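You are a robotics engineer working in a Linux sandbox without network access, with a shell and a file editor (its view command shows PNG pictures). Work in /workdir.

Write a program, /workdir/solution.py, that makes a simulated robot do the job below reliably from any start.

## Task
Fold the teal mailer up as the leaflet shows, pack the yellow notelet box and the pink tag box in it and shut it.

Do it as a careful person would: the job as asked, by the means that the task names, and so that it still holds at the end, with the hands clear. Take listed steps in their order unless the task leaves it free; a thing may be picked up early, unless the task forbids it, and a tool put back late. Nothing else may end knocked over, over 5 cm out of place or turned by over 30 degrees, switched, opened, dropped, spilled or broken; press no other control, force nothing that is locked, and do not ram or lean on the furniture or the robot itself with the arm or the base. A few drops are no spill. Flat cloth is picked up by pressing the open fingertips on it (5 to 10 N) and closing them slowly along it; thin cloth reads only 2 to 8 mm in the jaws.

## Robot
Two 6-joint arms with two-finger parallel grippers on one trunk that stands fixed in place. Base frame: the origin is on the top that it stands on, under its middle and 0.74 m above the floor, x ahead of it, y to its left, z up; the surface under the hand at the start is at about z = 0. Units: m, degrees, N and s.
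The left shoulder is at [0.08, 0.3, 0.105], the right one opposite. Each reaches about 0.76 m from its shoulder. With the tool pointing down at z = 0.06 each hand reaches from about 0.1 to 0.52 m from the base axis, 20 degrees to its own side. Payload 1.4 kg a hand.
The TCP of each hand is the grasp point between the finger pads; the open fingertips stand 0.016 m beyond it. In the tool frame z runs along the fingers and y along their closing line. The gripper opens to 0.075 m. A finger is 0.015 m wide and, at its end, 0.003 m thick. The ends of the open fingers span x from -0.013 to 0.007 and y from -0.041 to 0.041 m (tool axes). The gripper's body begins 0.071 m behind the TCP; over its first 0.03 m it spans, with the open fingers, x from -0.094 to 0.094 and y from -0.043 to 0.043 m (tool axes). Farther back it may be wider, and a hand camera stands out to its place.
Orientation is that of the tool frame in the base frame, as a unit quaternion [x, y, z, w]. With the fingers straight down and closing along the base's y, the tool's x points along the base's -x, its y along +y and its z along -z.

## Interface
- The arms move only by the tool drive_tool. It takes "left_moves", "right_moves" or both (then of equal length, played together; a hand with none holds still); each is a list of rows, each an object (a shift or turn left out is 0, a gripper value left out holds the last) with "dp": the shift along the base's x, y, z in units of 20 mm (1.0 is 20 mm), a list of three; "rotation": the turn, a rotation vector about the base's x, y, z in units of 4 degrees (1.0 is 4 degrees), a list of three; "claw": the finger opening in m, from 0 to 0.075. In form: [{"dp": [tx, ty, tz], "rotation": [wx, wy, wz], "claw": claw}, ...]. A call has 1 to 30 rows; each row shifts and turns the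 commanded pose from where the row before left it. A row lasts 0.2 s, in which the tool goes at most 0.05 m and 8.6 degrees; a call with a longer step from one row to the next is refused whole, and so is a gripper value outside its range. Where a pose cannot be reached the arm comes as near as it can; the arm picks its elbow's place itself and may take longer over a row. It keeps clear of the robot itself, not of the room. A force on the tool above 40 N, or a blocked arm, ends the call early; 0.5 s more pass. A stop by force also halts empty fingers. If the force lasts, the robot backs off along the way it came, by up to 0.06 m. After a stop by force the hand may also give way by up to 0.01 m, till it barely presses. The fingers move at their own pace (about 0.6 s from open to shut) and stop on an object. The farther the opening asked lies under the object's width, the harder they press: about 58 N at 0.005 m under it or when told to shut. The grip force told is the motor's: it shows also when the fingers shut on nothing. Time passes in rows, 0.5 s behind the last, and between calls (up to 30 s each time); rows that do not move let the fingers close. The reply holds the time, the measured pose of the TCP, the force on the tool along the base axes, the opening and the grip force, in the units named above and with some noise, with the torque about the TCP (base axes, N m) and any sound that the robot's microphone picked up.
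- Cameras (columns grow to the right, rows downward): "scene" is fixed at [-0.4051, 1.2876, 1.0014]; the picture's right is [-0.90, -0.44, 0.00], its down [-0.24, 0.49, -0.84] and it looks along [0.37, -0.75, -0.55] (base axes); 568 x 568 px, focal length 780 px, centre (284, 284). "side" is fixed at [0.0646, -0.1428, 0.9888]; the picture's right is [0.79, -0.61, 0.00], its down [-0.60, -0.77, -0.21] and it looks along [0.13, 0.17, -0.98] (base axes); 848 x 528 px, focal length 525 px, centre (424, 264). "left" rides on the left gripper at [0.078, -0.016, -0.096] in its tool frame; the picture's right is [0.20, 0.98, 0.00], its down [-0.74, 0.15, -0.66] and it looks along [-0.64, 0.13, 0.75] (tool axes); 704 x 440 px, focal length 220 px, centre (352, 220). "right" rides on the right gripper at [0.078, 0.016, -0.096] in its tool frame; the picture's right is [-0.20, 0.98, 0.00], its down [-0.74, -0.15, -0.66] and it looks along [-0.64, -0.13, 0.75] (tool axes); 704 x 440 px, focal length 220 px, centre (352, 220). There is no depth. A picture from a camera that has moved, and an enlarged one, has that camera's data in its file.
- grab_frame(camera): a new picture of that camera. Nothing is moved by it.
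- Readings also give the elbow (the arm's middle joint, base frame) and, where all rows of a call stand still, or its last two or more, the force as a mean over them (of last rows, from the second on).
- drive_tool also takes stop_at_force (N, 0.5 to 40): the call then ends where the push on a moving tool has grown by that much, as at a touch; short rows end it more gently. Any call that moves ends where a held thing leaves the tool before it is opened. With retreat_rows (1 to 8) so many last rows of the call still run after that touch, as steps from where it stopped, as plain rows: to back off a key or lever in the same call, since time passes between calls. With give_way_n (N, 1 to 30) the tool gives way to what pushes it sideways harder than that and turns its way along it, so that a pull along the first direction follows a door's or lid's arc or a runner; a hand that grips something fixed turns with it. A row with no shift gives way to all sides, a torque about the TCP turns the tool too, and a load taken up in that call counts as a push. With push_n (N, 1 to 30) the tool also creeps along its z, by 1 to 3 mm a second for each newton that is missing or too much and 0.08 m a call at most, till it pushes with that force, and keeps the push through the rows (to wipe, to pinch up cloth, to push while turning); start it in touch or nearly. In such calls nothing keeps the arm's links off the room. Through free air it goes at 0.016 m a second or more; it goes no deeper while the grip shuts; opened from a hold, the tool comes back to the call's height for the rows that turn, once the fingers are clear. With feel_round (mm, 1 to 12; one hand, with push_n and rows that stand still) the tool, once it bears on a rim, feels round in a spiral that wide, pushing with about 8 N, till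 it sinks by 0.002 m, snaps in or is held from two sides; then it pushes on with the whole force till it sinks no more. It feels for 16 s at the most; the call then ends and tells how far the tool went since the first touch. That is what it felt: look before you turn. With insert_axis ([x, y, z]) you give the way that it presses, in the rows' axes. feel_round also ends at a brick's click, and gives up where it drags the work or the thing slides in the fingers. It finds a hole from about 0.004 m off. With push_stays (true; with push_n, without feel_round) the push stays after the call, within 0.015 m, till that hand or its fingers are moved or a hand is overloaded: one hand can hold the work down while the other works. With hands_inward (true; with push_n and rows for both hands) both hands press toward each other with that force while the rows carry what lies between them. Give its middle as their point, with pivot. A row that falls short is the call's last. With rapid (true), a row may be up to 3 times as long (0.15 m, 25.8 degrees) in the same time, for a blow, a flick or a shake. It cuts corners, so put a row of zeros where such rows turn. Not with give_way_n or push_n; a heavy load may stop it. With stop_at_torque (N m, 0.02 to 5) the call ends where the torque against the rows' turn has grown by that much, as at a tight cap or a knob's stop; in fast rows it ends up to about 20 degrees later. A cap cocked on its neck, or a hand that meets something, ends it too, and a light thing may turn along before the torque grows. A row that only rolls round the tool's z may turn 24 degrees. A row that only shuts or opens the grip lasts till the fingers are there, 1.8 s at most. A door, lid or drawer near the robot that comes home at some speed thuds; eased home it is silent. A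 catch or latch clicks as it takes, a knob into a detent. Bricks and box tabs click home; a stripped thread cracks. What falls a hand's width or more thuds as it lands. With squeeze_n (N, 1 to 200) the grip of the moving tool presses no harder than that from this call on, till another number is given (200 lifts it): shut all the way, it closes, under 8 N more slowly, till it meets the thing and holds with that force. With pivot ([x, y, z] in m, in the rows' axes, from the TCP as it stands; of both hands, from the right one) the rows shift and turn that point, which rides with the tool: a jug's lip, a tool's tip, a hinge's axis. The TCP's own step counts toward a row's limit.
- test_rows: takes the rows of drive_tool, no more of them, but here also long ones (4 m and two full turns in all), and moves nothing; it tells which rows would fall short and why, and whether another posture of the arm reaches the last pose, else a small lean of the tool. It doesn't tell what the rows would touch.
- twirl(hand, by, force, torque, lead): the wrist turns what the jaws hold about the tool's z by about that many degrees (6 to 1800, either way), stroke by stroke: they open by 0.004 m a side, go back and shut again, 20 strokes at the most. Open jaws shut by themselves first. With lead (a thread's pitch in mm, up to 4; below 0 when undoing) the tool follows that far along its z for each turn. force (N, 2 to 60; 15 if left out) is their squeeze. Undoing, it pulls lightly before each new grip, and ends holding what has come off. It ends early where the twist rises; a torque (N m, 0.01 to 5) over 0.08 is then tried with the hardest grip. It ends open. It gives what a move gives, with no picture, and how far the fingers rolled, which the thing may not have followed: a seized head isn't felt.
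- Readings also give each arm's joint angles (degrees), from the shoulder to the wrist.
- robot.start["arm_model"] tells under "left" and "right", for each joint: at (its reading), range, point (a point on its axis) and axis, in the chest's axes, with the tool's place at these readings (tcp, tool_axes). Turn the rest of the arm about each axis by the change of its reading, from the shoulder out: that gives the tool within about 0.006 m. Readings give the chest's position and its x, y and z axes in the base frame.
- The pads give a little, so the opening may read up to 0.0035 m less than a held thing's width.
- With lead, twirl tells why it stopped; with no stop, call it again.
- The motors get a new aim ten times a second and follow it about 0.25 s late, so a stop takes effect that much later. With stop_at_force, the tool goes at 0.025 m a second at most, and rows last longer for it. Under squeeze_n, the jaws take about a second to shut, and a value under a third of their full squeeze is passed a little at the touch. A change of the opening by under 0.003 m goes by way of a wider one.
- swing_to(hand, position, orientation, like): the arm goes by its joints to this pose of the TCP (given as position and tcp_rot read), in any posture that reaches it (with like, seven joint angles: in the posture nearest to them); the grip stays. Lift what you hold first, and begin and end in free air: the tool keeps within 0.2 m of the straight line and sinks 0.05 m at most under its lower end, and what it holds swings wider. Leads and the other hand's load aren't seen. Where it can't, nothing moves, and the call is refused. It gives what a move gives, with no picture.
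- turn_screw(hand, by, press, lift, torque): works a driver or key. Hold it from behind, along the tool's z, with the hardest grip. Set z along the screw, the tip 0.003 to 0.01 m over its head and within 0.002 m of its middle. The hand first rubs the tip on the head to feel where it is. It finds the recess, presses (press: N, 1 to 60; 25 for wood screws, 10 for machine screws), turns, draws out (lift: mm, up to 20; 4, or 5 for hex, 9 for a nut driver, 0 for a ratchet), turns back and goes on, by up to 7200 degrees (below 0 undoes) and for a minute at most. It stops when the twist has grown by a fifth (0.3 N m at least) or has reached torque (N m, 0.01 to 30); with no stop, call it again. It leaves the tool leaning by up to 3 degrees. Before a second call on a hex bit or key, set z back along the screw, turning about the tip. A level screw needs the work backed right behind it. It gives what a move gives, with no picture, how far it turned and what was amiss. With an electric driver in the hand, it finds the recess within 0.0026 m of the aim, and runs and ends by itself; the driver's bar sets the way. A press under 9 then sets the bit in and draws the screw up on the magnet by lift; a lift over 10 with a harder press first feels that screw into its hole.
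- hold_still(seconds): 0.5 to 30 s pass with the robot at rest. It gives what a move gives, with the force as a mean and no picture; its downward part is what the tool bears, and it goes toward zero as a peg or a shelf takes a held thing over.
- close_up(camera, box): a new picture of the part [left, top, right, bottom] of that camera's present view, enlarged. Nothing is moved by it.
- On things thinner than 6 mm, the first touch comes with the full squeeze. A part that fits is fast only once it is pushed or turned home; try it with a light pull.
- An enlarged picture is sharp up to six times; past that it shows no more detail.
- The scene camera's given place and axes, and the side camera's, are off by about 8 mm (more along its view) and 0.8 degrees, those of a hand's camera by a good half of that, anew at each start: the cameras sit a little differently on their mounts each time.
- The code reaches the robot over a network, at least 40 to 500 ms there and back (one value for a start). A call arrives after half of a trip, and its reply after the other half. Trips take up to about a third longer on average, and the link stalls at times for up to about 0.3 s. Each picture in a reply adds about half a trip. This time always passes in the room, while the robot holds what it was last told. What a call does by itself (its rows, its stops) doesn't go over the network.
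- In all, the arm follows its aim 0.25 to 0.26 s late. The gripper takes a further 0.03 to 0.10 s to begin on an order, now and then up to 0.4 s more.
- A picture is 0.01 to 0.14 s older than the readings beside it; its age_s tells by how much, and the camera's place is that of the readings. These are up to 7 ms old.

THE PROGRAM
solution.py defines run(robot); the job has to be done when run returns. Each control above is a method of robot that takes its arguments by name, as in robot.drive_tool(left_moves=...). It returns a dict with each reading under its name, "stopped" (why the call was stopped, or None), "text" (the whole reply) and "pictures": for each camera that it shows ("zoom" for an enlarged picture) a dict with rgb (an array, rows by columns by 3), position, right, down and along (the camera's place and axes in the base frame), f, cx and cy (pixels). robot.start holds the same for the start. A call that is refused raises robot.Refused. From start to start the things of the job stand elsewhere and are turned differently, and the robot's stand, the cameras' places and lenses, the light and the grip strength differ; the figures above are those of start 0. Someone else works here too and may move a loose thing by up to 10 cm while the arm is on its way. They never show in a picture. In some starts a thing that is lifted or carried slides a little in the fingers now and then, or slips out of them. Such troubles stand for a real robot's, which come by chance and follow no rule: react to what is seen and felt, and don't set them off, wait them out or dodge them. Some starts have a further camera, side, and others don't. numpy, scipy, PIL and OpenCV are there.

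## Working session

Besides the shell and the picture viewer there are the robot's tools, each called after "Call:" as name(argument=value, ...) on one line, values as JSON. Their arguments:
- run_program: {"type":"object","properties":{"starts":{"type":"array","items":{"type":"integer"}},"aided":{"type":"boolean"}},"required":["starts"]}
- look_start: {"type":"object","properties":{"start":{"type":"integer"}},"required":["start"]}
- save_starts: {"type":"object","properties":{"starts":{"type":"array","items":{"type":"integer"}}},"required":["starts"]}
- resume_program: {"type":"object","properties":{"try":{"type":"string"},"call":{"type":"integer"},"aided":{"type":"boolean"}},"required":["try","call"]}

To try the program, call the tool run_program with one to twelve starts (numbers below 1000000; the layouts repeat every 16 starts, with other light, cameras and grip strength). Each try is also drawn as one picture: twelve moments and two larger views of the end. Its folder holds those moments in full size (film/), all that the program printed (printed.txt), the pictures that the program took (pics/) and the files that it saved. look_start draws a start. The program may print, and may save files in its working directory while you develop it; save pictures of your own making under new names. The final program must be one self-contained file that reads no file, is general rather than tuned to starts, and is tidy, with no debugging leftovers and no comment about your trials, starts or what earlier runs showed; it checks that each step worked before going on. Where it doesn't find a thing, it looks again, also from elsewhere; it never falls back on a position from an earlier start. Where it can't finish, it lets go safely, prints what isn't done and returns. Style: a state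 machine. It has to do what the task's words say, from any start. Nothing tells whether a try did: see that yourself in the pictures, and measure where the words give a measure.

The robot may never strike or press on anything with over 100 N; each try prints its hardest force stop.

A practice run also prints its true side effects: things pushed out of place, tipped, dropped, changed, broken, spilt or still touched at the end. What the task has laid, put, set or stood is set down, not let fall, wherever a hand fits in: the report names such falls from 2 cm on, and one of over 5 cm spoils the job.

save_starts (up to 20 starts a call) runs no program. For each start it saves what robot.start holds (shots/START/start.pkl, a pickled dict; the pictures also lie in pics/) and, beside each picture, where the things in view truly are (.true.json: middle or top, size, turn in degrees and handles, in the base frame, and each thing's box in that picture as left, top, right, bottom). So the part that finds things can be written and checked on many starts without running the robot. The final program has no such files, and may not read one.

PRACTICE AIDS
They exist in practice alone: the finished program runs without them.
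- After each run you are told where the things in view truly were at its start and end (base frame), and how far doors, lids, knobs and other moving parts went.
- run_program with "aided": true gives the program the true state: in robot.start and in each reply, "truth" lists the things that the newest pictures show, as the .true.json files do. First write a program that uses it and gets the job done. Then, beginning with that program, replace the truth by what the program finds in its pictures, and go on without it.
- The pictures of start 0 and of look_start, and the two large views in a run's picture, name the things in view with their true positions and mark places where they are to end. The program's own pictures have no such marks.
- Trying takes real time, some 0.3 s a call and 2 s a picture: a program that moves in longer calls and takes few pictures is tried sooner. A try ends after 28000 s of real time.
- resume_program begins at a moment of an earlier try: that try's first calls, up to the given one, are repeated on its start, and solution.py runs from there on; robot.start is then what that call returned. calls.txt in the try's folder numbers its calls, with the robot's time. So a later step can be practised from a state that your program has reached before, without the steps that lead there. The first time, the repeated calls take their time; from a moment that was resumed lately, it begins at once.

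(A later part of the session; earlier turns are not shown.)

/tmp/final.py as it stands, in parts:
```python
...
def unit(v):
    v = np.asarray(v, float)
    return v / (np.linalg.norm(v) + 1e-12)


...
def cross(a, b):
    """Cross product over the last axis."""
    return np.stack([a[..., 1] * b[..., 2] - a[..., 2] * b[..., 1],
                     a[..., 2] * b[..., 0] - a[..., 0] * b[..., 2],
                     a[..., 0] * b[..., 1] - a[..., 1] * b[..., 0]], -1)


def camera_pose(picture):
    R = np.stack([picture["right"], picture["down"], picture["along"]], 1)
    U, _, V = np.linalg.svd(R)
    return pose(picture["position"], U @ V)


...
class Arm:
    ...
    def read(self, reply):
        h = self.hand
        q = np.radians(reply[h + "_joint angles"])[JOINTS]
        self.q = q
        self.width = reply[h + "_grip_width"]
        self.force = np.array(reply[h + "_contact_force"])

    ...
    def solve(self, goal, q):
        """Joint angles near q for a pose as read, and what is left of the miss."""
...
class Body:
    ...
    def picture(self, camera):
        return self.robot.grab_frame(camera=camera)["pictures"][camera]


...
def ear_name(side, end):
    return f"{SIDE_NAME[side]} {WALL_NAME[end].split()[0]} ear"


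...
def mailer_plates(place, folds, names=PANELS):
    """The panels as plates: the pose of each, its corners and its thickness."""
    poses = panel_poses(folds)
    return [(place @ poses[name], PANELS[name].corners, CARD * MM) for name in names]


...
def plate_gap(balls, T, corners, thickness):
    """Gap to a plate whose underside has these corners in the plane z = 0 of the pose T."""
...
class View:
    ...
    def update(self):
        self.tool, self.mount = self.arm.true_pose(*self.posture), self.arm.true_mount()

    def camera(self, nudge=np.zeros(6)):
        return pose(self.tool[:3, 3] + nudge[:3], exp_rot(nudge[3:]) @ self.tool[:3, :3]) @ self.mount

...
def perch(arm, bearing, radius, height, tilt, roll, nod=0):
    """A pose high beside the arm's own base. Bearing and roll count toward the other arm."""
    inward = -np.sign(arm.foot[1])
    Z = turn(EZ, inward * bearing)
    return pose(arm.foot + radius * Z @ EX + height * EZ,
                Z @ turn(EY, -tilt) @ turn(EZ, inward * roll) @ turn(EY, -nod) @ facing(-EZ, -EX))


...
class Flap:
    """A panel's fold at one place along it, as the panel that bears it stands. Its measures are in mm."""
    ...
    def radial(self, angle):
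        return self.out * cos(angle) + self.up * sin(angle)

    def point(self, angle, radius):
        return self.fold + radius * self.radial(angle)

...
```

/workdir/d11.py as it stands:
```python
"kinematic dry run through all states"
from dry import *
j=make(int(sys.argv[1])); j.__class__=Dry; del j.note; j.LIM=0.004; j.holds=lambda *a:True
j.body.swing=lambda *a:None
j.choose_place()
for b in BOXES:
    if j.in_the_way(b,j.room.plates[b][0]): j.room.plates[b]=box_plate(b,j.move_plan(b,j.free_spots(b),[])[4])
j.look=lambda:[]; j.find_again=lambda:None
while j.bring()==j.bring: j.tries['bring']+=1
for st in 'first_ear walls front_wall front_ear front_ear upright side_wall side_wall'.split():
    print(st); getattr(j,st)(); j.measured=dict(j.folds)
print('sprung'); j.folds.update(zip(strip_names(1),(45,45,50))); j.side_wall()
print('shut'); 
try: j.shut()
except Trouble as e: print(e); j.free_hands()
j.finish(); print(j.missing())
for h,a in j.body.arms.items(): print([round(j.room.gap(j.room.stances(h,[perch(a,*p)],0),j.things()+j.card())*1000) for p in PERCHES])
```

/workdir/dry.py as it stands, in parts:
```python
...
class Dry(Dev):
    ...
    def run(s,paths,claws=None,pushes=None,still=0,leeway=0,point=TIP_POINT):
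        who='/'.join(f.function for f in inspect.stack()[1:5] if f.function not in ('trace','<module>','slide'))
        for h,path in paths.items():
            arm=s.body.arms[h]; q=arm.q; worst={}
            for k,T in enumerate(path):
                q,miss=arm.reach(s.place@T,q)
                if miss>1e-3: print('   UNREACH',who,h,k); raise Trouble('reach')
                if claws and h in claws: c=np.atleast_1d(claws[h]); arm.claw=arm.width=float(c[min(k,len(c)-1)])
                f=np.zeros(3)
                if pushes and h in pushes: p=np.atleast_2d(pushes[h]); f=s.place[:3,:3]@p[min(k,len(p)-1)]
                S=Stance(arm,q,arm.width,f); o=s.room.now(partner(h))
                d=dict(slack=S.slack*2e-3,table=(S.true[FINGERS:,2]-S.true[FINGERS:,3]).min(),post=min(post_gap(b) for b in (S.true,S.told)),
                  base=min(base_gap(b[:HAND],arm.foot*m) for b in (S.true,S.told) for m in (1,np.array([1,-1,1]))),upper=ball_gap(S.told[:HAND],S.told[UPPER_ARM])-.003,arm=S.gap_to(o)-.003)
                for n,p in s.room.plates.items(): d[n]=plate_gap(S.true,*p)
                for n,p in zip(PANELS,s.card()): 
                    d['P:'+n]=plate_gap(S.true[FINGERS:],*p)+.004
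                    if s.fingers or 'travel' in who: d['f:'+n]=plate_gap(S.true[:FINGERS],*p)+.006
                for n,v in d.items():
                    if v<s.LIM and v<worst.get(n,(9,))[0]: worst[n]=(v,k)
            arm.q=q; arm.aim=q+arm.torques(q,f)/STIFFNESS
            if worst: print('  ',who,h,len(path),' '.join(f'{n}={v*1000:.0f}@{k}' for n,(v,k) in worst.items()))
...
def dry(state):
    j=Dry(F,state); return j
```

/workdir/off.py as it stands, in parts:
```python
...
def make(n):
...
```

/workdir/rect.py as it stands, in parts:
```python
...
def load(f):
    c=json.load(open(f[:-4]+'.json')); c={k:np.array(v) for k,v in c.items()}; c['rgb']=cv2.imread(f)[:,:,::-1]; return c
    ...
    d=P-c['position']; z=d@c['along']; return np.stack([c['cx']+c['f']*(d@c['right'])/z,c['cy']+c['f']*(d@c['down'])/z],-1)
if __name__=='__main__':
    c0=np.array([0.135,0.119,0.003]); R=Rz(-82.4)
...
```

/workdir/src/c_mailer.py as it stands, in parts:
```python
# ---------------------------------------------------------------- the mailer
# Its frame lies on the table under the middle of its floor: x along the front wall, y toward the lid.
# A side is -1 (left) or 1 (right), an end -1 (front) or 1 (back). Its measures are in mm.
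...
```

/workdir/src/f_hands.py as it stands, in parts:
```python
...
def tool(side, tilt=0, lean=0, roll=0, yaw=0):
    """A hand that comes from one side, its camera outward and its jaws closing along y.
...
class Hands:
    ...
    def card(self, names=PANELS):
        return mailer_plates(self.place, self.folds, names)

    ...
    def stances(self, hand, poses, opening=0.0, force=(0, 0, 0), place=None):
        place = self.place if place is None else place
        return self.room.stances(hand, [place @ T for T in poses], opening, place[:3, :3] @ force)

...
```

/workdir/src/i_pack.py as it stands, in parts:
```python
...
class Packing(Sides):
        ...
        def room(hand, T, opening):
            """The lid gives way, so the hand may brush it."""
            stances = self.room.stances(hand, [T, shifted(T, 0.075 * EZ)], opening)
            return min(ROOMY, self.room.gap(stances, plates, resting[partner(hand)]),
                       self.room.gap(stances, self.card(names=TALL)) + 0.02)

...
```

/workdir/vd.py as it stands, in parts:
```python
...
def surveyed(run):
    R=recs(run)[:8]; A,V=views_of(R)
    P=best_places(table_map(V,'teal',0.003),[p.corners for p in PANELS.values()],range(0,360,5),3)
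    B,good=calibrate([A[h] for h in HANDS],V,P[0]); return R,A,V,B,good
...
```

```bash
cd /workdir && cat src/e_sight.py; cat vd.py | head -40
```

```text
# ---------------------------------------------------------------- sight

FIXED_BALLS = np.vstack([np.c_[np.linspace(POST_FOOT, POST_TOP, 12), np.full(12, POLE_RADIUS)],
                         [(*POST_FOOT[:2], 0.03, 0.066)],
                         [(0.06, y, z, 0.05) for y in (-0.3, 0.3) for z in (0.03, 0.08, 0.13)]])
ROUGH, FINE = (0.02, 0.07), (0.0012, 0.004)  # how far a hand may be from where it is thought to be, in m and radians
CELL = 0.005                                 # of the map of the table
LEANING = pose(R=turn(EX, 60))               # the leaflet's board, from its foot
MAP_X, MAP_Y = np.arange(-0.3, 0.95, CELL), np.arange(-0.75, 0.75, CELL)


def white_point(pictures):
    """A camera's colour cast, from the greyish things that fill most of its pictures."""
    rgb = np.vstack([picture["rgb"][::5, ::5].reshape(-1, 3) for picture in pictures]).astype(float)
    rgb = rgb[(rgb.min(1) > 50) & (rgb.max(1) < 245) & (rgb.min(1) > 0.68 * rgb.max(1))]
    return np.median(rgb / rgb.mean(1, keepdims=True), 0) if len(rgb) else np.ones(3)


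def colour_layers(rgb):
    """How much each pixel has of each colour: 0 on grey and wood, about 1 on the thing. Plain is not dark nor glare."""
    r, g, b = cv2.split(cv2.GaussianBlur(rgb.astype(np.float32), (0, 0), 0.7))
    light = (r + g + b) / np.percentile((r + g + b)[::4, ::4], 60)
    return {"teal": (g - r) / (g + r + 12) / 0.36,
            "yellow": (g - b - 1.5 * np.maximum(np.abs(r - g - 0.3 * (g - b)) - 8, 0)) / (g + b + 30) / 0.1,
            "pink": (r - g - 1.5 * np.maximum(g - b, 0)) / (r + g + 30) / 0.11,
            "plain": ((light > 0.45) & (light < 1.3)).astype(np.float32)}


def rim(corners, step=0.004):
    """Points along a polygon's sides, the direction of the side at each and its outward normal."""
    points, directions = [], []
    for a, b in zip(corners, np.roll(corners, -1, 0)):
        count = int(np.linalg.norm(b - a) / step)
        points += [a + (b - a) * (k + 0.5) / count for k in range(count)]
        directions += [unit(b - a)] * count
    along = np.c_[directions, np.zeros(len(points))]
    return np.c_[points, np.zeros(len(points))], along, np.cross(along, EZ)


class View:
    """A picture, where it was taken from, and the balls of the robot that hide things in it."""

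    def __init__(self, picture, white, balls, arm):
        self.picture, self.arm = picture, arm
        self.tool, self.mount = camera_pose(picture), np.eye(4)
        if arm:
            self.posture = arm.solve(self.tool @ inverse(arm.mount), arm.q)[0], arm.heading
            self.update()
        self.layers = colour_layers(picture["rgb"] / white)
        self.size = np.array(picture["rgb"].shape[1::-1])
        balls = np.vstack([balls, FIXED_BALLS])
        centres = carry(inverse(self.camera()), balls[:, :3])
        self.balls = np.c_[centres, balls[:, 3]][np.linalg.norm(centres, axis=1) > balls[:, 3] + 0.01]

    def update(self):
        self.tool, self.mount = self.arm.true_pose(*self.posture), self.arm.true_mount()

    def camera(self, nudge=np.zeros(6)):
        return pose(self.tool[:3, 3] + nudge[:3], exp_rot(nudge[3:]) @ self.tool[:3, :3]) @ self.mount

    def rays(self, pixels):
        return np.c_[(pixels - (self.picture["cx"], self.picture["cy"])) / self.picture["f"], np.ones(len(pixels))]

    def value(self, colour, pixels):
        return map_coordinates(self.layers[colour], [pixels[..., 1] - 0.5, pixels[..., 0] - 0.5], order=1, cval=np.nan)

    def shows(self, X):
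        """Which points, given in the camera's frame, lie in the picture and are not behind the robot."""
        shown = (X[:, 2] > 0.03) & (np.abs(project(self.picture, X) - self.size / 2) < self.size / 2 - 2).all(1)
        X = X[shown]
        far = np.linalg.norm(X, axis=1, keepdims=True)
        along = X / far @ self.balls[:, :3].T
        aside = (self.balls[:, :3] ** 2).sum(1) - along ** 2
        shown[shown] = ~((along > 0) & (along < far) & (aside < self.balls[:, 3] ** 2)).any(1)
        return shown

    def depths(self, plates, camera, pixels):
        """How deep the plates lie at these pixels; infinite where there is none."""
        rays, depths = self.rays(pixels), np.full(len(pixels), np.inf)
        for T, corners, thickness in plates:
            C = inverse(T) @ camera
            local = rays @ C[:3, :3].T
            t = (np.clip(C[2, 3], 0, thickness) - C[2, 3]) / (local[:, 2] + 1e-12)
            hit = (t > 0) & within(C[:3, 3] + t[:, None] * local, corners)
            depths[hit] = np.minimum(depths[hit], t[hit])
        return depths

    def outline(self, plates, camera, cuts):
        """Points on the outline of the plates and, with cuts, on their other rims that are in view.

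        For each: its plate, its place on that, its pixel, its outward normal and whether it is on the outline.
        """
        parts = []
        for index, (T, corners, thickness) in enumerate(plates):
            points, along, out = rim(corners)
            points[:, 2] = np.clip((inverse(T) @ camera)[2, 3], 0, thickness)
            X = [carry(inverse(camera) @ T, points + MM * d) for d in (0, along, out)]
            parts.append((np.full(len(points), index), points, *X))
        index, points, *X = (np.concatenate(column) for column in zip(*parts))
        spots, further, outward = (project(self.picture, x) for x in X)
        normals = (further - spots)[:, ::-1] * (1, -1)
        lengths = np.linalg.norm(normals, axis=1, keepdims=True) + 1e-9
        normals *= np.sign((normals * (outward - spots)).sum(1, keepdims=True)) / lengths
        keep = self.shows(X[0]) & (lengths[:, 0] > 0.15)
        keep[keep] = self.depths(plates, camera, spots[keep]) > X[0][keep, 2] - 0.006
        outer = keep.copy()
        for beyond in (2.5, 6, -3):
            outer[outer] = np.isinf(self.depths(plates, camera, (spots + beyond * normals)[outer])) == (beyond > 0)
        inner = keep & ~outer & cuts & (((X[2] - X[0]) * X[0]).sum(1) < -0.3 * MM * np.linalg.norm(X[0], axis=1))
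        points[inner, 2] = CARD * MM / 2
        T = (inverse(camera) @ np.array([plate[0] for plate in plates]))[index]
        spots = project(self.picture, np.einsum("nij,nj->ni", T[:, :3, :3], points) + T[:, :3, 3])
        return [column[outer | inner] for column in (index, points, spots, normals, outer)]

    def edges(self, colour, spots, normals, outer, reach):
        """How far along each normal the colour ends, or a cut edge breaks it; NaN where not within reach (pixels)."""
        steps = np.arange(-reach - 3, reach + 3.1, 0.5)
        v = self.value(colour, spots[:, None] + normals[:, None] * steps[:, None])
        steps, before, behind = steps[6:-6], v[:, :-12], v[:, 12:]
        ends = np.where((before > 0.55) & (behind < 0.35), v[:, 4:-8] - v[:, 8:-4], 0)
        breaks = np.minimum(np.minimum(before, behind), 1) - v[:, 6:-6]
        drop = np.nan_to_num(np.where(outer[:, None], ends, breaks))
        best = np.argmax(np.minimum(drop, 0.8) * np.exp(-0.5 * (steps / reach) ** 2), 1)
        most = drop[np.arange(len(best)), best]
        weights = np.maximum(drop - most[:, None] / 2, 0) * (np.abs(steps - steps[best, None]) <= 2)
        return np.where(most > 0.25, weights @ steps / (weights.sum(1) + 1e-9), np.nan)

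    def grid(self):
        return np.mgrid[2:self.size[0]:4, 2:self.size[1]:4].reshape(2, -1).T.astype(float)

    def beside(self, plates):
        """A picture that is 0 on and near the plates and 1 elsewhere."""
        free = np.isinf(self.depths(plates, self.camera(), self.grid())).reshape(len(range(2, self.size[0], 4)), -1)
        return cv2.resize(cv2.erode(free.T.astype(np.float32), np.ones((5, 5))), tuple(self.size.tolist()))

    def filling(self, colour, plates, camera):
        """How many pixels of a grid should show the plates, and how many of them have their colour."""
        pixels = self.grid()
        depths = self.depths(plates, camera, pixels)
        pixels, depths = pixels[np.isfinite(depths)], depths[np.isfinite(depths)]
        pixels = pixels[self.shows(self.rays(pixels) * depths[:, None])]
        return np.array([len(pixels), (self.value(colour, pixels) > 0.4).sum()])


class Fit:
    """Lays a model's outline on the edges of a colour. The model makes plates from numbers of the given spread."""

    def __init__(self, views, colour, model, spread, play=FINE, reaches=(20, 14, 9, 6, 4, 3), cuts=False):
        self.views, self.colour, self.model, self.count, self.cuts = views, colour, model, len(spread), cuts
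        self.scale = np.r_[spread, np.tile(np.repeat(play, 3), len(views))]
        x = np.zeros(len(self.scale))
        for reach in reaches:
            self.match(x, reach)
            for _ in range(3):
                misses = self.misses(x)
                J = np.stack([self.misses(x + 1e-4 * e) - misses for e in np.eye(len(x))], 1) / 1e-4
                weighted = J.T / (1 + (misses / max(0.6, reach / 5)) ** 2) / max(1, reach / 5) ** 2
                self.sureness = weighted @ J
                x -= np.linalg.solve(self.sureness + np.eye(len(x)), weighted @ misses + x)
        self.hits = int(((np.abs(self.misses(x)) < 1.5) & np.concatenate([pair[4] for pair in self.pairs])).sum())
        self.numbers, self.cameras = (x * self.scale)[:self.count], self.placed(x)[1]
        self.plates = model(self.numbers)

    def placed(self, x):
        x = x * self.scale
        return x[:self.count], [view.camera(nudge) for view, nudge in zip(self.views, x[self.count:].reshape(-1, 6))]

    def match(self, x, reach):
        numbers, cameras = self.placed(x)
        plates = self.model(numbers)
        self.pairs, self.wanted = [], 0
        for view, camera in zip(self.views, cameras):
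            index, points, spots, normals, outer = view.outline(plates, camera, self.cuts and reach < 15)
            ends = view.edges(self.colour, spots, normals, outer, reach)
            self.wanted += outer.sum()
            self.pairs.append([column[np.isfinite(ends)] for column in (
                index, points, spots + ends[:, None] * normals, normals, outer)])

    def misses(self, x):
        numbers, cameras = self.placed(x)
        poses, misses = np.array([plate[0] for plate in self.model(numbers)]), []
        for view, camera, (index, points, edges, normals, _) in zip(self.views, cameras, self.pairs):
            T = (inverse(camera) @ poses)[index]
            spots = project(view.picture, np.einsum("nij,nj->ni", T[:, :3, :3], points) + T[:, :3, 3])
            misses.append(((spots - edges) * normals).sum(1))
        return np.concatenate(misses)

    def share(self):
        """The share of the outline that lies on edges."""
        return self.hits / max(self.wanted, 1)

    def filling(self):
        return sum(view.filling(self.colour, self.plates, camera) for view, camera in zip(self.views, self.cameras))

    def filled(self):
        """The share of the model's area that has the colour."""
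        wanted, found = self.filling()
        return found / max(wanted, 1)

    def worth(self):
        """The area that has the colour less that which has not, for comparing models in the same views."""
        wanted, found = self.filling()
        return 2 * found - wanted


def table_map(views, colour, height, least=0.45):
    """Seen from above at a height: up to 1 where the views show the colour, down to -1 where they do not."""
    X = np.stack(np.meshgrid(MAP_X, MAP_Y, [height], indexing="ij"), -1).reshape(-1, 3)
    votes, weights = np.zeros(len(X)), np.zeros(len(X))
    for view in views:
        local = carry(inverse(view.camera()), X)
        shown = view.shows(local)
        pixels = project(view.picture, local[shown])
        vote = np.where(view.value(colour, pixels) > least, 1, -view.value("plain", pixels))
        steep = (view.camera()[2, 3] / np.linalg.norm(local[shown], axis=1)) ** 2
        votes[shown] += steep * vote
        weights[shown] += steep * np.abs(vote)
    return (votes / (weights + 0.03)).reshape(len(MAP_X), -1).astype(np.float32)


def best_places(seen, polygons, yaws, count):
    """Where a flat shape lies best on the map, with the colour inside it and none in a band around."""
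    half = int(max(np.abs(np.linalg.norm(p, axis=1)).max() for p in polygons) / CELL) + 6
    seen, found = cv2.copyMakeBorder(seen, half, half, half, half, cv2.BORDER_CONSTANT), []
    for yaw in np.radians(yaws):
        shape = np.zeros((2 * half + 1,) * 2, np.float32)
        for polygon in polygons:
            cells = polygon @ spin(EZ, yaw)[:2, :2].T / CELL + half
            cv2.fillPoly(shape, [np.round(16 * cells[:, ::-1]).astype(np.int32)], 1.0, shift=4)
        band = cv2.dilate(shape, np.ones((9, 9))) - shape
        scores = cv2.filter2D(seen, -1, shape) + cv2.filter2D(np.maximum(seen, 0), -1, 0.5 * shape - 1.5 * band)
        _, score, _, (j, i) = cv2.minMaxLoc(scores[half:-half, half:-half])
        found.append((score / shape.sum(), flat_pose(MAP_X[i], MAP_Y[j], yaw)))
    chosen = []
    for score, place in sorted(found, key=lambda f: -f[0]):
        if score > 0.1 and all(np.abs(gap(place, other) / np.repeat((0.04, 0.4), 3)).max() > 1 for other in chosen):
            chosen.append(place)
    return chosen[:count]


def leaflet_plates(views, mailer):
    """The leaflet's leaning board and its prop, found by its three rows of teal drawings, if they are in view."""
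    yaws, columns = np.radians(np.arange(0, 360, 3)), np.arange(-202.5, 203, 15)
    scores, half = np.zeros((len(yaws), len(MAP_X), len(MAP_Y)), np.float32), 55
    for view in views:
        view.layers["drawn"] = view.layers["teal"] * view.beside(mailer)
    # the way up the board, and the width of the drawings there
    for up, width in ((8, 0), (35, 90), (70, 90), (98, 0), (125, 60), (160, 30), (186, 0), (215, 90), (240, 30), (270, 0)):
        maps = [table_map([view], "drawn", up * MM * LEANING[2, 1], 0.2) for view in views]
        seen = np.pad(np.max(maps, 0).clip(0), half)
        signs = np.where(np.abs((columns + 67.5) % 135 - 67.5) < width / 2, 1, -1)
        for score, yaw in zip(scores, yaws):
            points = carry(flat_pose(0, 0, yaw) @ LEANING, np.outer(columns, EX) + up * EY) * MM
            for sign, (i, j) in zip(signs, np.round(points[:, :2] / CELL).astype(int) + half):
                score += sign * seen[i:i + len(MAP_X), j:j + len(MAP_Y)]
    k, i, j = np.unravel_index(np.argmax(scores), scores.shape)
    if scores[k, i, j] < 18:
        return {}
    foot = flat_pose(MAP_X[i], MAP_Y[j], yaws[k])
    return {"leaflet": (foot @ LEANING, rectangle(0.42, 0.306) + (0, 0.153), 0.001),
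            "prop": (foot @ pose((0, 0.195, 0), turn(EX, 120)), rectangle(0.42, 0.195) + (0, 0.0975), 0.001)}


def sighting(view, place):
    """The tool's pose in the flat blank's frame as a view shows it, with a weight for its misses, or None."""
    blank = mailer_plates(place, {})
    fit = Fit([view], "teal", lambda _: blank, [], ROUGH, (36, 30, 20, 12, 8, 5, 4, 3))
    if fit.hits < 40 or fit.share() < 0.7:
        return None
    doubt = 4 * np.linalg.inv(fit.sureness + np.eye(6)) * np.outer(fit.scale, fit.scale)
    weight = np.linalg.inv(np.linalg.cholesky(doubt + np.diag(np.repeat((0.0007, 0.004), 3) ** 2)))
    return view, inverse(place) @ fit.cameras[0] @ inverse(view.arm.mount), weight


def calibrate(arms, views, place):
    """Finds what the arms' readings miss from views of the flat blank. Returns its place and the views that fit."""
    def placed(x):
        for arm, error in zip(arms, x[3:].reshape(2, -1)):
            arm.error = ERROR_MEAN + error * ERROR_SPREAD
        return place @ flat_pose(*(x[:3] * (0.05, 0.05, 0.2)))

    def misses(x):
        blank = placed(x)
        return np.concatenate([x] + [weight @ gap(view.arm.true_pose(*view.posture) @ view.arm.true_mount() @
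                                                  inverse(view.arm.mount), blank @ seen)
                                     for view, seen, weight in sightings])

    for _ in range(2):
        sightings = [found for found in (sighting(view, place) for view in views) if found]
        first = np.concatenate([np.zeros(3)] + [(arm.error - ERROR_MEAN) / ERROR_SPREAD for arm in arms])
        best = least_squares(misses, first, loss="cauchy", f_scale=3, ftol=1e-3, max_nfev=12).x
        left = np.linalg.norm(misses(best)[len(best):].reshape(-1, 6), axis=1)
        place = placed(best)
        for view in views:
            view.update()
    return place, [found[0] for found, miss in zip(sightings, left) if miss < 6]


def box_faces(size, T):
    """The top and the four sides of a box as plates."""
    return [(T @ pose(size[2] * EZ), rectangle(*size[:2]), 0.0)] + [
        (T @ pose(R=turn(EZ, 90 * k)) @ pose((0, -size[1 - k % 2] / 2, size[2] / 2), turn(EX, 90)),
         rectangle(size[k % 2], size[2]), 0.0) for k in range(4)]


def box_place(views, colour, size, height=0.0):
    """Where a box of this colour and size lies at a height, or None if the views do not show it well enough."""
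    found = [(14, None)]
    for guess in best_places(table_map(views, colour, height + size[2]), [rectangle(*size[:2])], range(0, 180, 10), 6):
        def placed(x):
            return shifted(guess @ flat_pose(*x), height * EZ)

        near = [view for view in views if view.shows(carry(inverse(view.camera()), [placed((0, 0, 0))[:3, 3]]))[0]]
        if near:
            fit = Fit(near, colour, lambda x: box_faces(size, placed(x)), (0.02, 0.02, 0.4), (0.003, 0.01))
            found.append((fit.share() * min(fit.filled() + 0.2, 0.7) * min(fit.hits, 60), placed(fit.numbers)))
    return max(found, key=lambda f: f[0])[1]
"vision dev helpers"
from off import *
from scipy.optimize import least_squares
def recs(run): return [pickle.load(open(f,'rb')) for f in sorted(glob.glob(glob.glob(f'runs/{run}*')[0]+'/rec*.pkl'))]
def arms_of(r):
    A={}
    for h in HANDS: A[h]=Arm.__new__(Arm); A[h].__dict__.update(r['arms'][h])
    return A
def draw(fit,name=None,scale=1):
    ims=[]
    for v,c in zip(fit.views,fit.cameras):
        im=np.ascontiguousarray(v.picture['rgb'][:,:,::-1]).copy(); i,p,s,n,o=v.outline(fit.plates,c,fit.cuts); e=v.edges(fit.colour,s,n,o,3)
        for a,b in zip(s,e): cv2.circle(im,tuple(int(t) for t in a),1,(0,255,255) if abs(b)<1.5 else (0,0,255),-1)
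        ims.append(im)
    im=np.hstack(ims)
    if name: cv2.imwrite(name,im)
    return im

def views_of(R,A=None):
    W={h:white_point([r['picture'] for r in R if r['cam']==h]) for h in {r['cam'] for r in R}}; V=[]
    A=A or arms_of(R[0])
    for r in R:
        a=arms_of(r); balls=np.vstack([Stance(b,b.q,b.width).true for b in a.values()])
        arm=A.get(r['cam'])
        if arm: arm.q,arm.heading=a[r['cam']].q,a[r['cam']].heading
        V.append(View(r['picture'],W[r['cam']],balls,arm))
    return A,V
def surveyed(run):
    R=recs(run)[:8]; A,V=views_of(R)
    P=best_places(table_map(V,'teal',0.003),[p.corners for p in PANELS.values()],range(0,360,5),3)
    B,good=calibrate([A[h] for h in HANDS],V,P[0]); return R,A,V,B,good
RUNS=[f'069_start{n}' for n in (16,17,18,19,20,21,23,24,26,27,29,30)]+['067_start31']

def load_look(f):
    L=pickle.load(open(f,'rb')); V=[]
    for w,white in zip(L['views'],L['whites']):
        v=View.__new__(View); v.__dict__.update(w); v.arm=None; v.layers=colour_layers(w['picture']['rgb']/white); V.append(v)
    return L,V
def flat_blank(p): return mailer_plates(p,{})
def plates_of(place,folds):
```

View /workdir/shots/8/pics/000_scene.png

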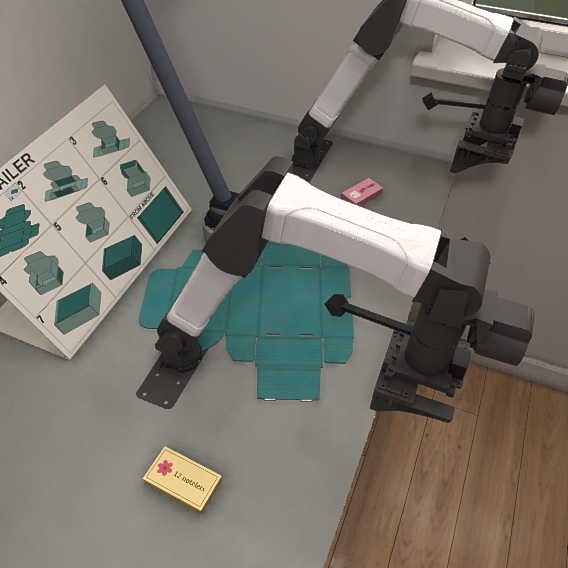

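```bash
cd /workdir && cat > t1.py <<'E'
from vd import *
R,A,V,B,good=surveyed('069_start24')
for k,v in enumerate(V): print(k,R[k]['cam'],np.round(v.camera()[:3,3]*1000), np.round(v.camera()[:3,2],2).tolist())
ims=[v.picture['rgb'][:,:,::-1] for v in V[:4]]
cv2.imwrite('v/a.png',np.vstack([np.hstack(ims[:2]),np.hstack(ims[2:])]))
pickle.dump([(v.camera(),{k:v.picture[k] for k in ('f','cx','cy')}) for v in V],open('/tmp/c24.pkl','wb'))
E
python t1.py; ls runs/069_start24 | head -30; cat shots/8/pics/000_scene.json | head -30
```

```text
0 left [117. 291. 226.] [0.88, 0.1, -0.47]
1 left [246. 250. 245.] [-0.22, 0.55, -0.8]
2 left [190. 330. 234.] [0.31, -0.72, -0.62]
3 left [118. 208. 220.] [-0.03, -0.8, -0.59]
4 right [ 118. -288.  229.] [0.88, -0.15, -0.45]
5 right [ 246. -257.  243.] [-0.24, -0.59, -0.77]
6 right [ 183. -326.  241.] [0.37, 0.7, -0.61]
7 right [ 109. -205.  223.] [0.02, 0.82, -0.58]
calls.txt
film
film.png
pics
printed.txt
rec001.pkl
rec002.pkl
rec003.pkl
rec004.pkl
rec005.pkl
rec006.pkl
rec007.pkl
rec008.pkl
solution.py
{"position": [0.4268, -0.7259, 0.8015], "right": [0.9234, 0.3838, 0.0], "down": [0.2904, -0.6987, -0.6538], "along": [-0.2509, 0.6037, -0.7567], "f": 550.4, "cx": 284.0, "cy": 284.0, "age_s": 0.129}
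```

View /workdir/v/a.png

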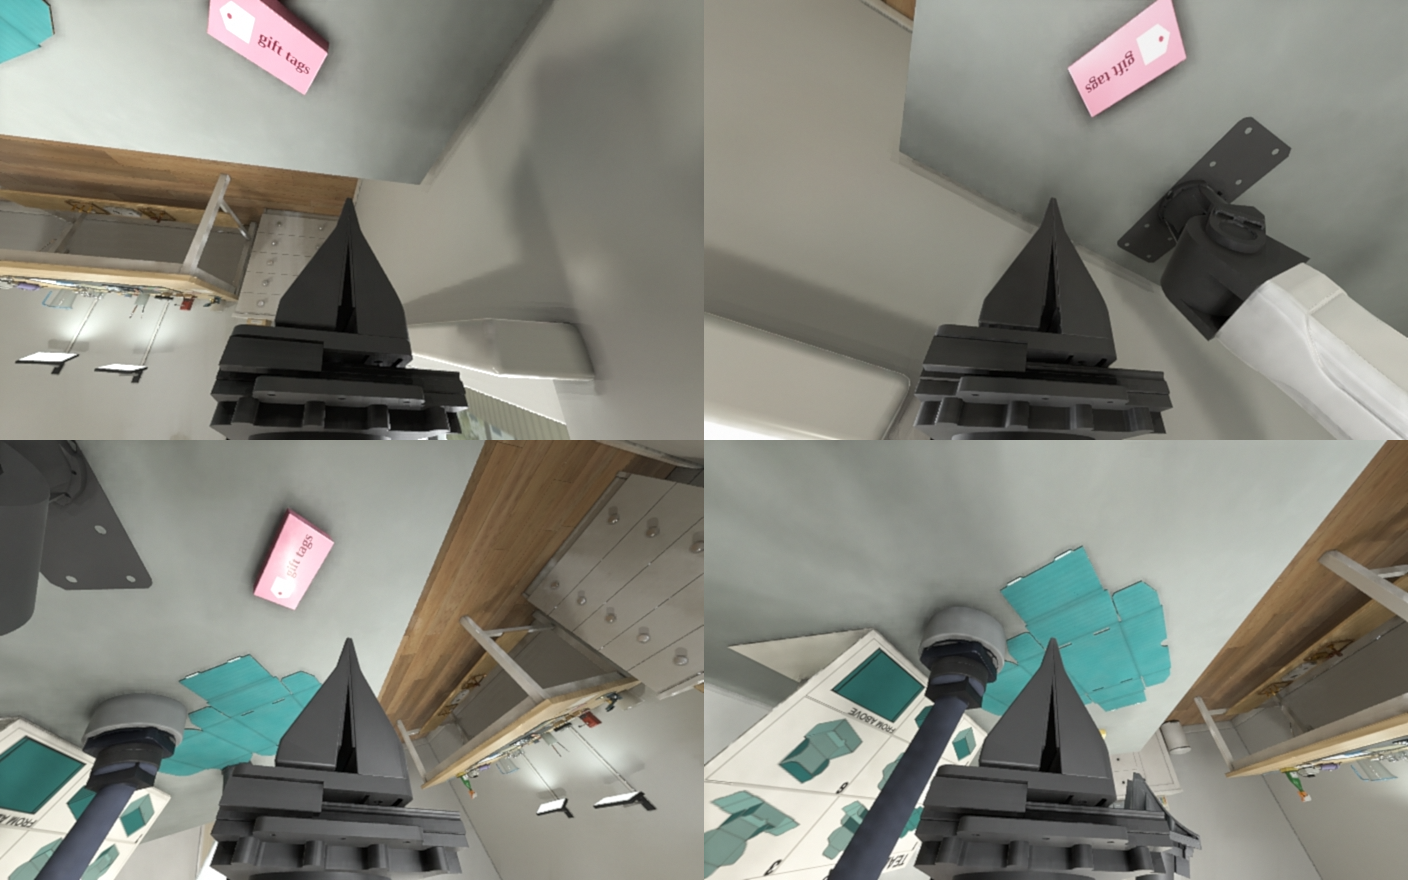

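```bash
cd /workdir && cat > t2.py <<'E'
from lab import *
C=pickle.load(open('/tmp/c24.pkl','rb')); sc=json.load(open('shots/8/pics/000_scene.json'))
C.append((camera_pose(sc),sc))
def ray(k,u,v):
    T,c=C[k]; return T[:3,3],unit(T[:3,:3]@[(u-c['cx'])/c['f'],(v-c['cy'])/c['f'],1])
def tri(*obs):
    M=np.zeros((3,3)); b=np.zeros(3)
    for o in obs: p,d=ray(*o); P=np.eye(3)-np.outer(d,d); M+=P; b+=P@p
    X=np.linalg.solve(M,b); return np.round(X*1000),[round(1000*np.linalg.norm(np.cross(X-ray(*o)[0],ray(*o)[1]))) for o in obs]
print('outer top',tri((0,500,375),(1,206,378),(-1,412,64)), tri((0,500,375),(1,206,378)),tri((0,500,375),(-1,412,64)))
print('outer bottom',tri((0,495,320),(-1,412,77)))
print('wall top',tri((0,595,378),(-1,436,34)))
def hit(k,u,v,ax,val): p,d=ray(k,u,v); return np.round((p+d*(val-p[ax])/d[ax])*1000)
print('table corner',hit(0,420,183,2,0),hit(1,196,152,2,0),hit(1,420,272,2,0),hit(0,545,5,2,0))
print('floor corner',hit(0,358,178,2,-.74), hit(-1,568,392,2,-.74),hit(-1,470,365,2,-.74))
E
python t2.py; python - <<'E'
import cv2
a=cv2.imread('/workdir/shots/8/pics/000_scene.png')[0:140,380:568]; b=cv2.imread('/workdir/v/a.png')[290:440,400:640]; c=cv2.imread('/workdir/v/a.png')[290:440,704:944]
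import numpy as np
ims=[cv2.resize(i,(int(i.shape[1]*300/i.shape[0]),300),interpolation=cv2.INTER_CUBIC) for i in (a,b,c)]
cv2.imwrite('/workdir/v/b.png',np.hstack(ims))
E
```

```text
outer top (array([249., 388., 229.]), [11, 15, 5]) (array([245., 382., 227.]), [13, 13]) (array([251., 390., 237.]), [4, 4])
outer bottom (array([255., 397., 207.]), [5, 5])
wall top (array([279., 491., 250.]), [7, 7])
table corner [386. 430.   0.] [387. 434.   0.] [ 35. 448.   0.] [167. 435.  -0.]
floor corner [1294.  455. -740.] [ 919.  432. -740.] [ 615.  414. -740.]
```

View /workdir/v/b.png

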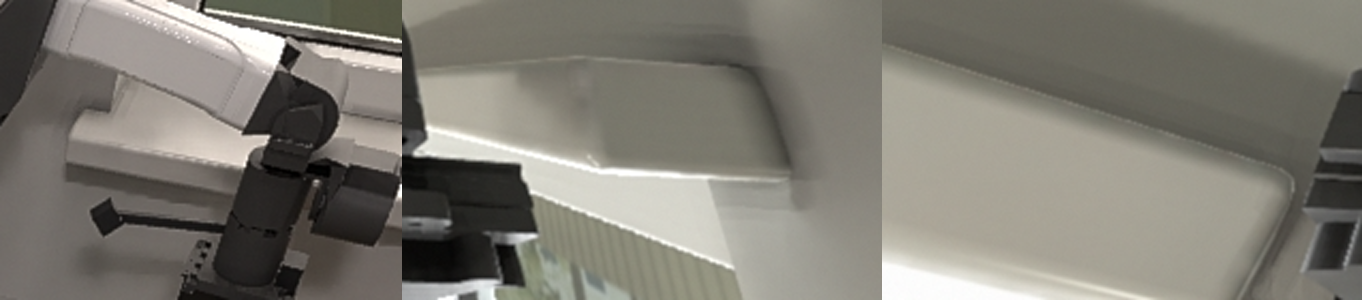

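```bash
cd /workdir && cat >> t2.py <<'E'
print('bottom',tri((0,495,320),(1,206,378),(-1,412,77)),'wall top',tri((0,595,378),(-1,424,52)))
for n in range(16):
    c=json.load(open(f'shots/{n}/pics/000_scene.json')); p=f'shots/{n}/pics/000_side.json'
    print(n,c['position'],json.load(open(p))['position'] if os.path.exists(p) else '')
E
python t2.py | tail -17
python - <<'E'
import re
s=open('/workdir/dry.py').read()
s=s.replace("                for n,p in s.room.plates.items(): d[n]","""                B=S.true; d['WALL']=(0.445-np.abs(B[:,1])-B[:,3]).min()
                d['SILL']=(np.linalg.norm(np.maximum(np.c_[0.25-B[:,0],0.39-np.abs(B[:,1]),np.abs(B[:,2]-.222)-.017],0),axis=1)-B[:,3]).min()
                for n,p in s.room.plates.items(): d[n]""")
open('/workdir/dry.py','w').write(s)
E
time python d11.py 8
```

```text
bottom (array([252., 396., 209.]), [4, 4, 7]) wall top (array([260., 457., 236.]), [6, 6])
0 [-0.4051, 1.2876, 1.0014] [0.0646, -0.1428, 0.9888]
1 [-0.2824, -0.4796, 0.6455] [0.3256, 0.8608, 0.3968]
2 [-0.0318, -0.3428, 0.9377] [0.6545, 1.0142, 0.328]
3 [-0.0828, 0.3657, 0.9118] [-0.5071, 0.4062, 0.4698]
4 [0.356, 0.6022, 0.9467] [1.3093, -1.2577, 0.4233]
5 [0.4751, -0.4209, 0.8526] [-0.1901, -0.6416, 0.4971]
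6 [-0.2788, 0.4046, 0.809] [0.4551, 0.813, 0.4464]
7 [0.6308, -0.6988, 0.7197] [1.3057, -1.242, 0.6387]
8 [0.4268, -0.7259, 0.8015] [1.1435, -1.8845, 0.9505]
9 [0.504, 0.3383, 0.8985] [0.567, -1.2937, 0.3647]
10 [1.1123, -0.4319, 0.6833] [-0.3505, -0.9528, 0.3593]
11 [-0.5221, 0.5469, 1.5608] [-0.7572, 1.1504, 0.7543]
12 [-0.2154, 0.4956, 0.7166] [0.521, 1.0534, 0.638]
13 [0.6965, -0.3838, 0.7385] [1.2566, -0.4856, 0.4314]
14 [0.363, -0.4649, 0.8753] [-0.1783, -0.6346, 0.5698]
15 [0.641, 0.432, 0.8837] [0.9122, -1.4212, 0.5273]
room [[0, -110], [-143, 63]] 6 to [0.229, 0.011] 155
room [[0, -110], [-97, 118]] 7 to [0.169, 0.048] -152
room [[-143, -63], [143, 63]] 8 to [0.18, 0.0] -90
   travel/press/shove right 11 WALL=-6@10
   press/shove/bring right 11 WALL=-2@0
   shove/bring left 28 WALL=2@27
   shove/bring left 5 WALL=-12@4
   travel/rest/bring left 9 WALL=-1@0
first_ear
plan -1 90 room 20
walls
travel room -16
   travel/pinch/raise_walls left 9 slack=-9@8
   pinch/raise_walls left 5 slack=-3@0
   raise_walls/walls left 13 P:left back ear=-6@12
   raise_walls/walls left 10 P:left back ear=-9@7 P:lid=-27@8 P:left lid wing=-27@9 P:back wall=-9@9 P:tuck flap=-33@9
front_wall
front_ear
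   travel/fold_front_ear/front_ear right 15 WALL=-42@12
   fold_over/fold_front_ear/front_ear right 28 WALL=-42@6
front_ear
   travel/fold_front_ear/front_ear left 10 WALL=-41@7
   fold_over/fold_front_ear/front_ear left 28 WALL=-42@6
upright
side_wall
   travel/get_under/roll_strip right 9 SILL=-10@8
   get_under/roll_strip right 4 SILL=-1@0
side_wall
   travel/get_under/roll_strip left 9 SILL=-10@8
   get_under/roll_strip left 4 SILL=-1@0
sprung
shut
   shut_lid/shut right 12 P:lid=-6@11 P:tuck flap=-4@11 P:right lid wing=-0@11
   withdraw/shut_lid/shut right 6 P:lid=-6@1 P:tuck flap=-4@1 P:right lid wing=-0@1
   travel/square_up/finish right 16 WALL=2@13
   withdraw/leave/square_up right 6 WALL=2@5
['the yellow notelet box is not packed', 'the pink tag box is not packed', 'the lid is not shut']
[27, 58]
[27, 58]
real	0m20.827s
user	0m20.936s
sys	0m0.048s
```

```bash
cd /workdir && grep -n "WALL" dry.py | head -3 && cat > t3.py <<'E'
from off import *
j=make(8); j.place=WORK_PLACE; j.folds.update({'front wall':86,'back wall':42,ear_name(1,1):90,ear_name(-1,1):90}); j.room.plates={}
def wall(S):
    B=np.vstack([s.true for s in S]); return min((0.445-np.abs(B[:,1])-B[:,3]).min(),(np.linalg.norm(np.maximum(np.c_[0.2-B[:,0],0.39-np.abs(B[:,1]),np.abs(B[:,2]-.22)-.02],0),axis=1)-B[:,3]).min())
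side=-1; hand=HAND_AT[side]
hold=j.stances(HAND_AT[-side],[at((-side*38,0,2),tool(-side,25))],0.04,-18*EZ)
flap=Flap(ear_name(side,-1),-69,52,j.folds)
def st(a,x,share=.75): return j.stances(hand,[at(flap.point(a,share*52),tool(side,*x))],0,flap.radial(a+90))
def rep(a,x,share=.75):
    S=st(a,x,share)
    if S is None: return 'unreach'
    P=mailer_plates(j.place,{**j.folds,flap.name:max(a,-14)},[flap.name]); O=j.card([n for n in PANELS if n!=flap.name])
    up=[i for i in range(HAND) if i not in (0,10)]
    return f"wall {wall(S)*1000:.0f} own {j.room.gap(S,[],hold)*1000:.0f} ear {plate_gap(S[0].true[up],*P[0])*1000:.0f} card {min(plate_gap(S[0].true,*p) for p in O)*1000:.0f} q {np.degrees(S[0].q).round()}"
if __name__=='__main__':
  for a in (-50,-20,10,40,70,100,130,150): print(a,rep(a,(np.interp(a,(0,60),(15,28)),np.interp(a,(10,130),(43,0)),85)))
  for x in [(0,43,85),(-10,43,85),(-20,40,85),(15,30,85),(5,30,85),(0,20,0),(15,22,0),(25,22,0),(15,30,45),(0,30,45),(10,10,-85)]: print(x,rep(-20,x),'|',rep(10,x))
  for h,arm in j.body.arms.items():
    print([round(wall(j.room.stances(h,[perch(arm,*p)],0))*1000) for p in SURVEY+WIDER_SURVEY+PERCHES])
E
python t3.py
```

```text
20:                B=S.true; d['WALL']=(0.445-np.abs(B[:,1])-B[:,3]).min()
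-50 wall -20 own 25 ear 16 card 32 q [ 86. -32. 156.  32. 130.  66.]
-20 wall -36 own 17 ear -3 card 18 q [ 78. -37. 158.  29. 126.  58.]
10 wall -40 own 14 ear -4 card 12 q [ 69. -40. 161.  23. 120.  47.]
40 wall 0 own 17 ear -5 card 13 q [ 49. -35. 157.  18.  96.  35.]
70 wall 47 own 36 ear -3 card 13 q [ 39. -23. 150.  18.  81.  31.]
100 wall 81 own 59 ear -2 card 13 q [ 38. -11. 141.  24.  74.  34.]
130 wall 107 own 47 ear -2 card 11 q [ 38.  -2. 134.  30.  68.  36.]
150 wall 105 own 37 ear -3 card 8 q [ 41.  -2. 135.  28.  69.  39.]
(0, 43, 85) wall 45 own 27 ear -1 card 19 q [ 82. -16. 145.  44. 133.  75.] | wall 41 own 28 ear -5 card 12 q [ 76. -18. 146.  39. 132.  66.]
(-10, 43, 85) wall 101 own 22 ear 0 card 18 q [ 83.  -4. 136.  55. 134.  85.] | wall 95 own 26 ear -5 card 12 q [ 78.  -5. 137.  51. 134.  77.]
(-20, 40, 85) wall 119 own 10 ear -1 card 9 q [ 80.   7. 126.  65. 131.  90.] | wall 118 own 22 ear -7 card 7 q [ 76.   6. 127.  62. 132.  84.]
(15, 30, 85) wall -15 own 24 ear -5 card 18 q [ 64. -34. 154.  32. 109.  50.] | wall -2 own 26 ear -3 card 12 q [ 57. -32. 153.  29. 105.  44.]
(5, 30, 85) wall 23 own 41 ear -5 card 18 q [ 69. -23. 146.  40. 116.  59.] | wall 30 own 44 ear -3 card 12 q [ 63. -22. 145.  37. 114.  53.]
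(0, 20, 0) wall 93 own 24 ear 0 card 12 q [ 76.  -6. 135.  45. 109. -15.] | wall 95 own 20 ear -8 card -6 q [ 71.  -5. 135.  44. 109. -20.]
(15, 22, 0) wall 19 own 11 ear -1 card 16 q [ 75. -23. 148.  33. 106. -21.] | wall 25 own 27 ear -3 card 9 q [ 68. -22. 147.  32. 104. -27.]
(25, 22, 0) wall -25 own 14 ear -2 card 16 q [ 71. -35. 156.  28. 100. -27.] | wall -13 own 30 ear -3 card 11 q [ 63. -33. 155.  26.  97. -33.]
(15, 30, 45) wall 2 own -7 ear -2 card 17 q [ 72. -27. 150.  31. 112.  18.] | wall 10 own -5 ear -5 card 12 q [ 66. -27. 150.  29. 110.  12.]
(0, 30, 45) wall 75 own 10 ear -1 card 8 q [ 76. -10. 138.  44. 119.  29.] | wall 76 own 11 ear -5 card 2 q [ 71. -10. 138.  41. 118.  23.]
(10, 10, -85) wall 7 own 36 ear -1 card 16 q [  73.  -26.  150.   44.   97. -103.] | wall 15 own 21 ear -3 card 11 q [  66.  -25.  149.   43.   95. -110.]
[47, -13, 24, 27, 28, 2, -26, -7, -34, 58]
[47, -13, 24, 27, 28, 2, -26, -7, -34, 58]
```

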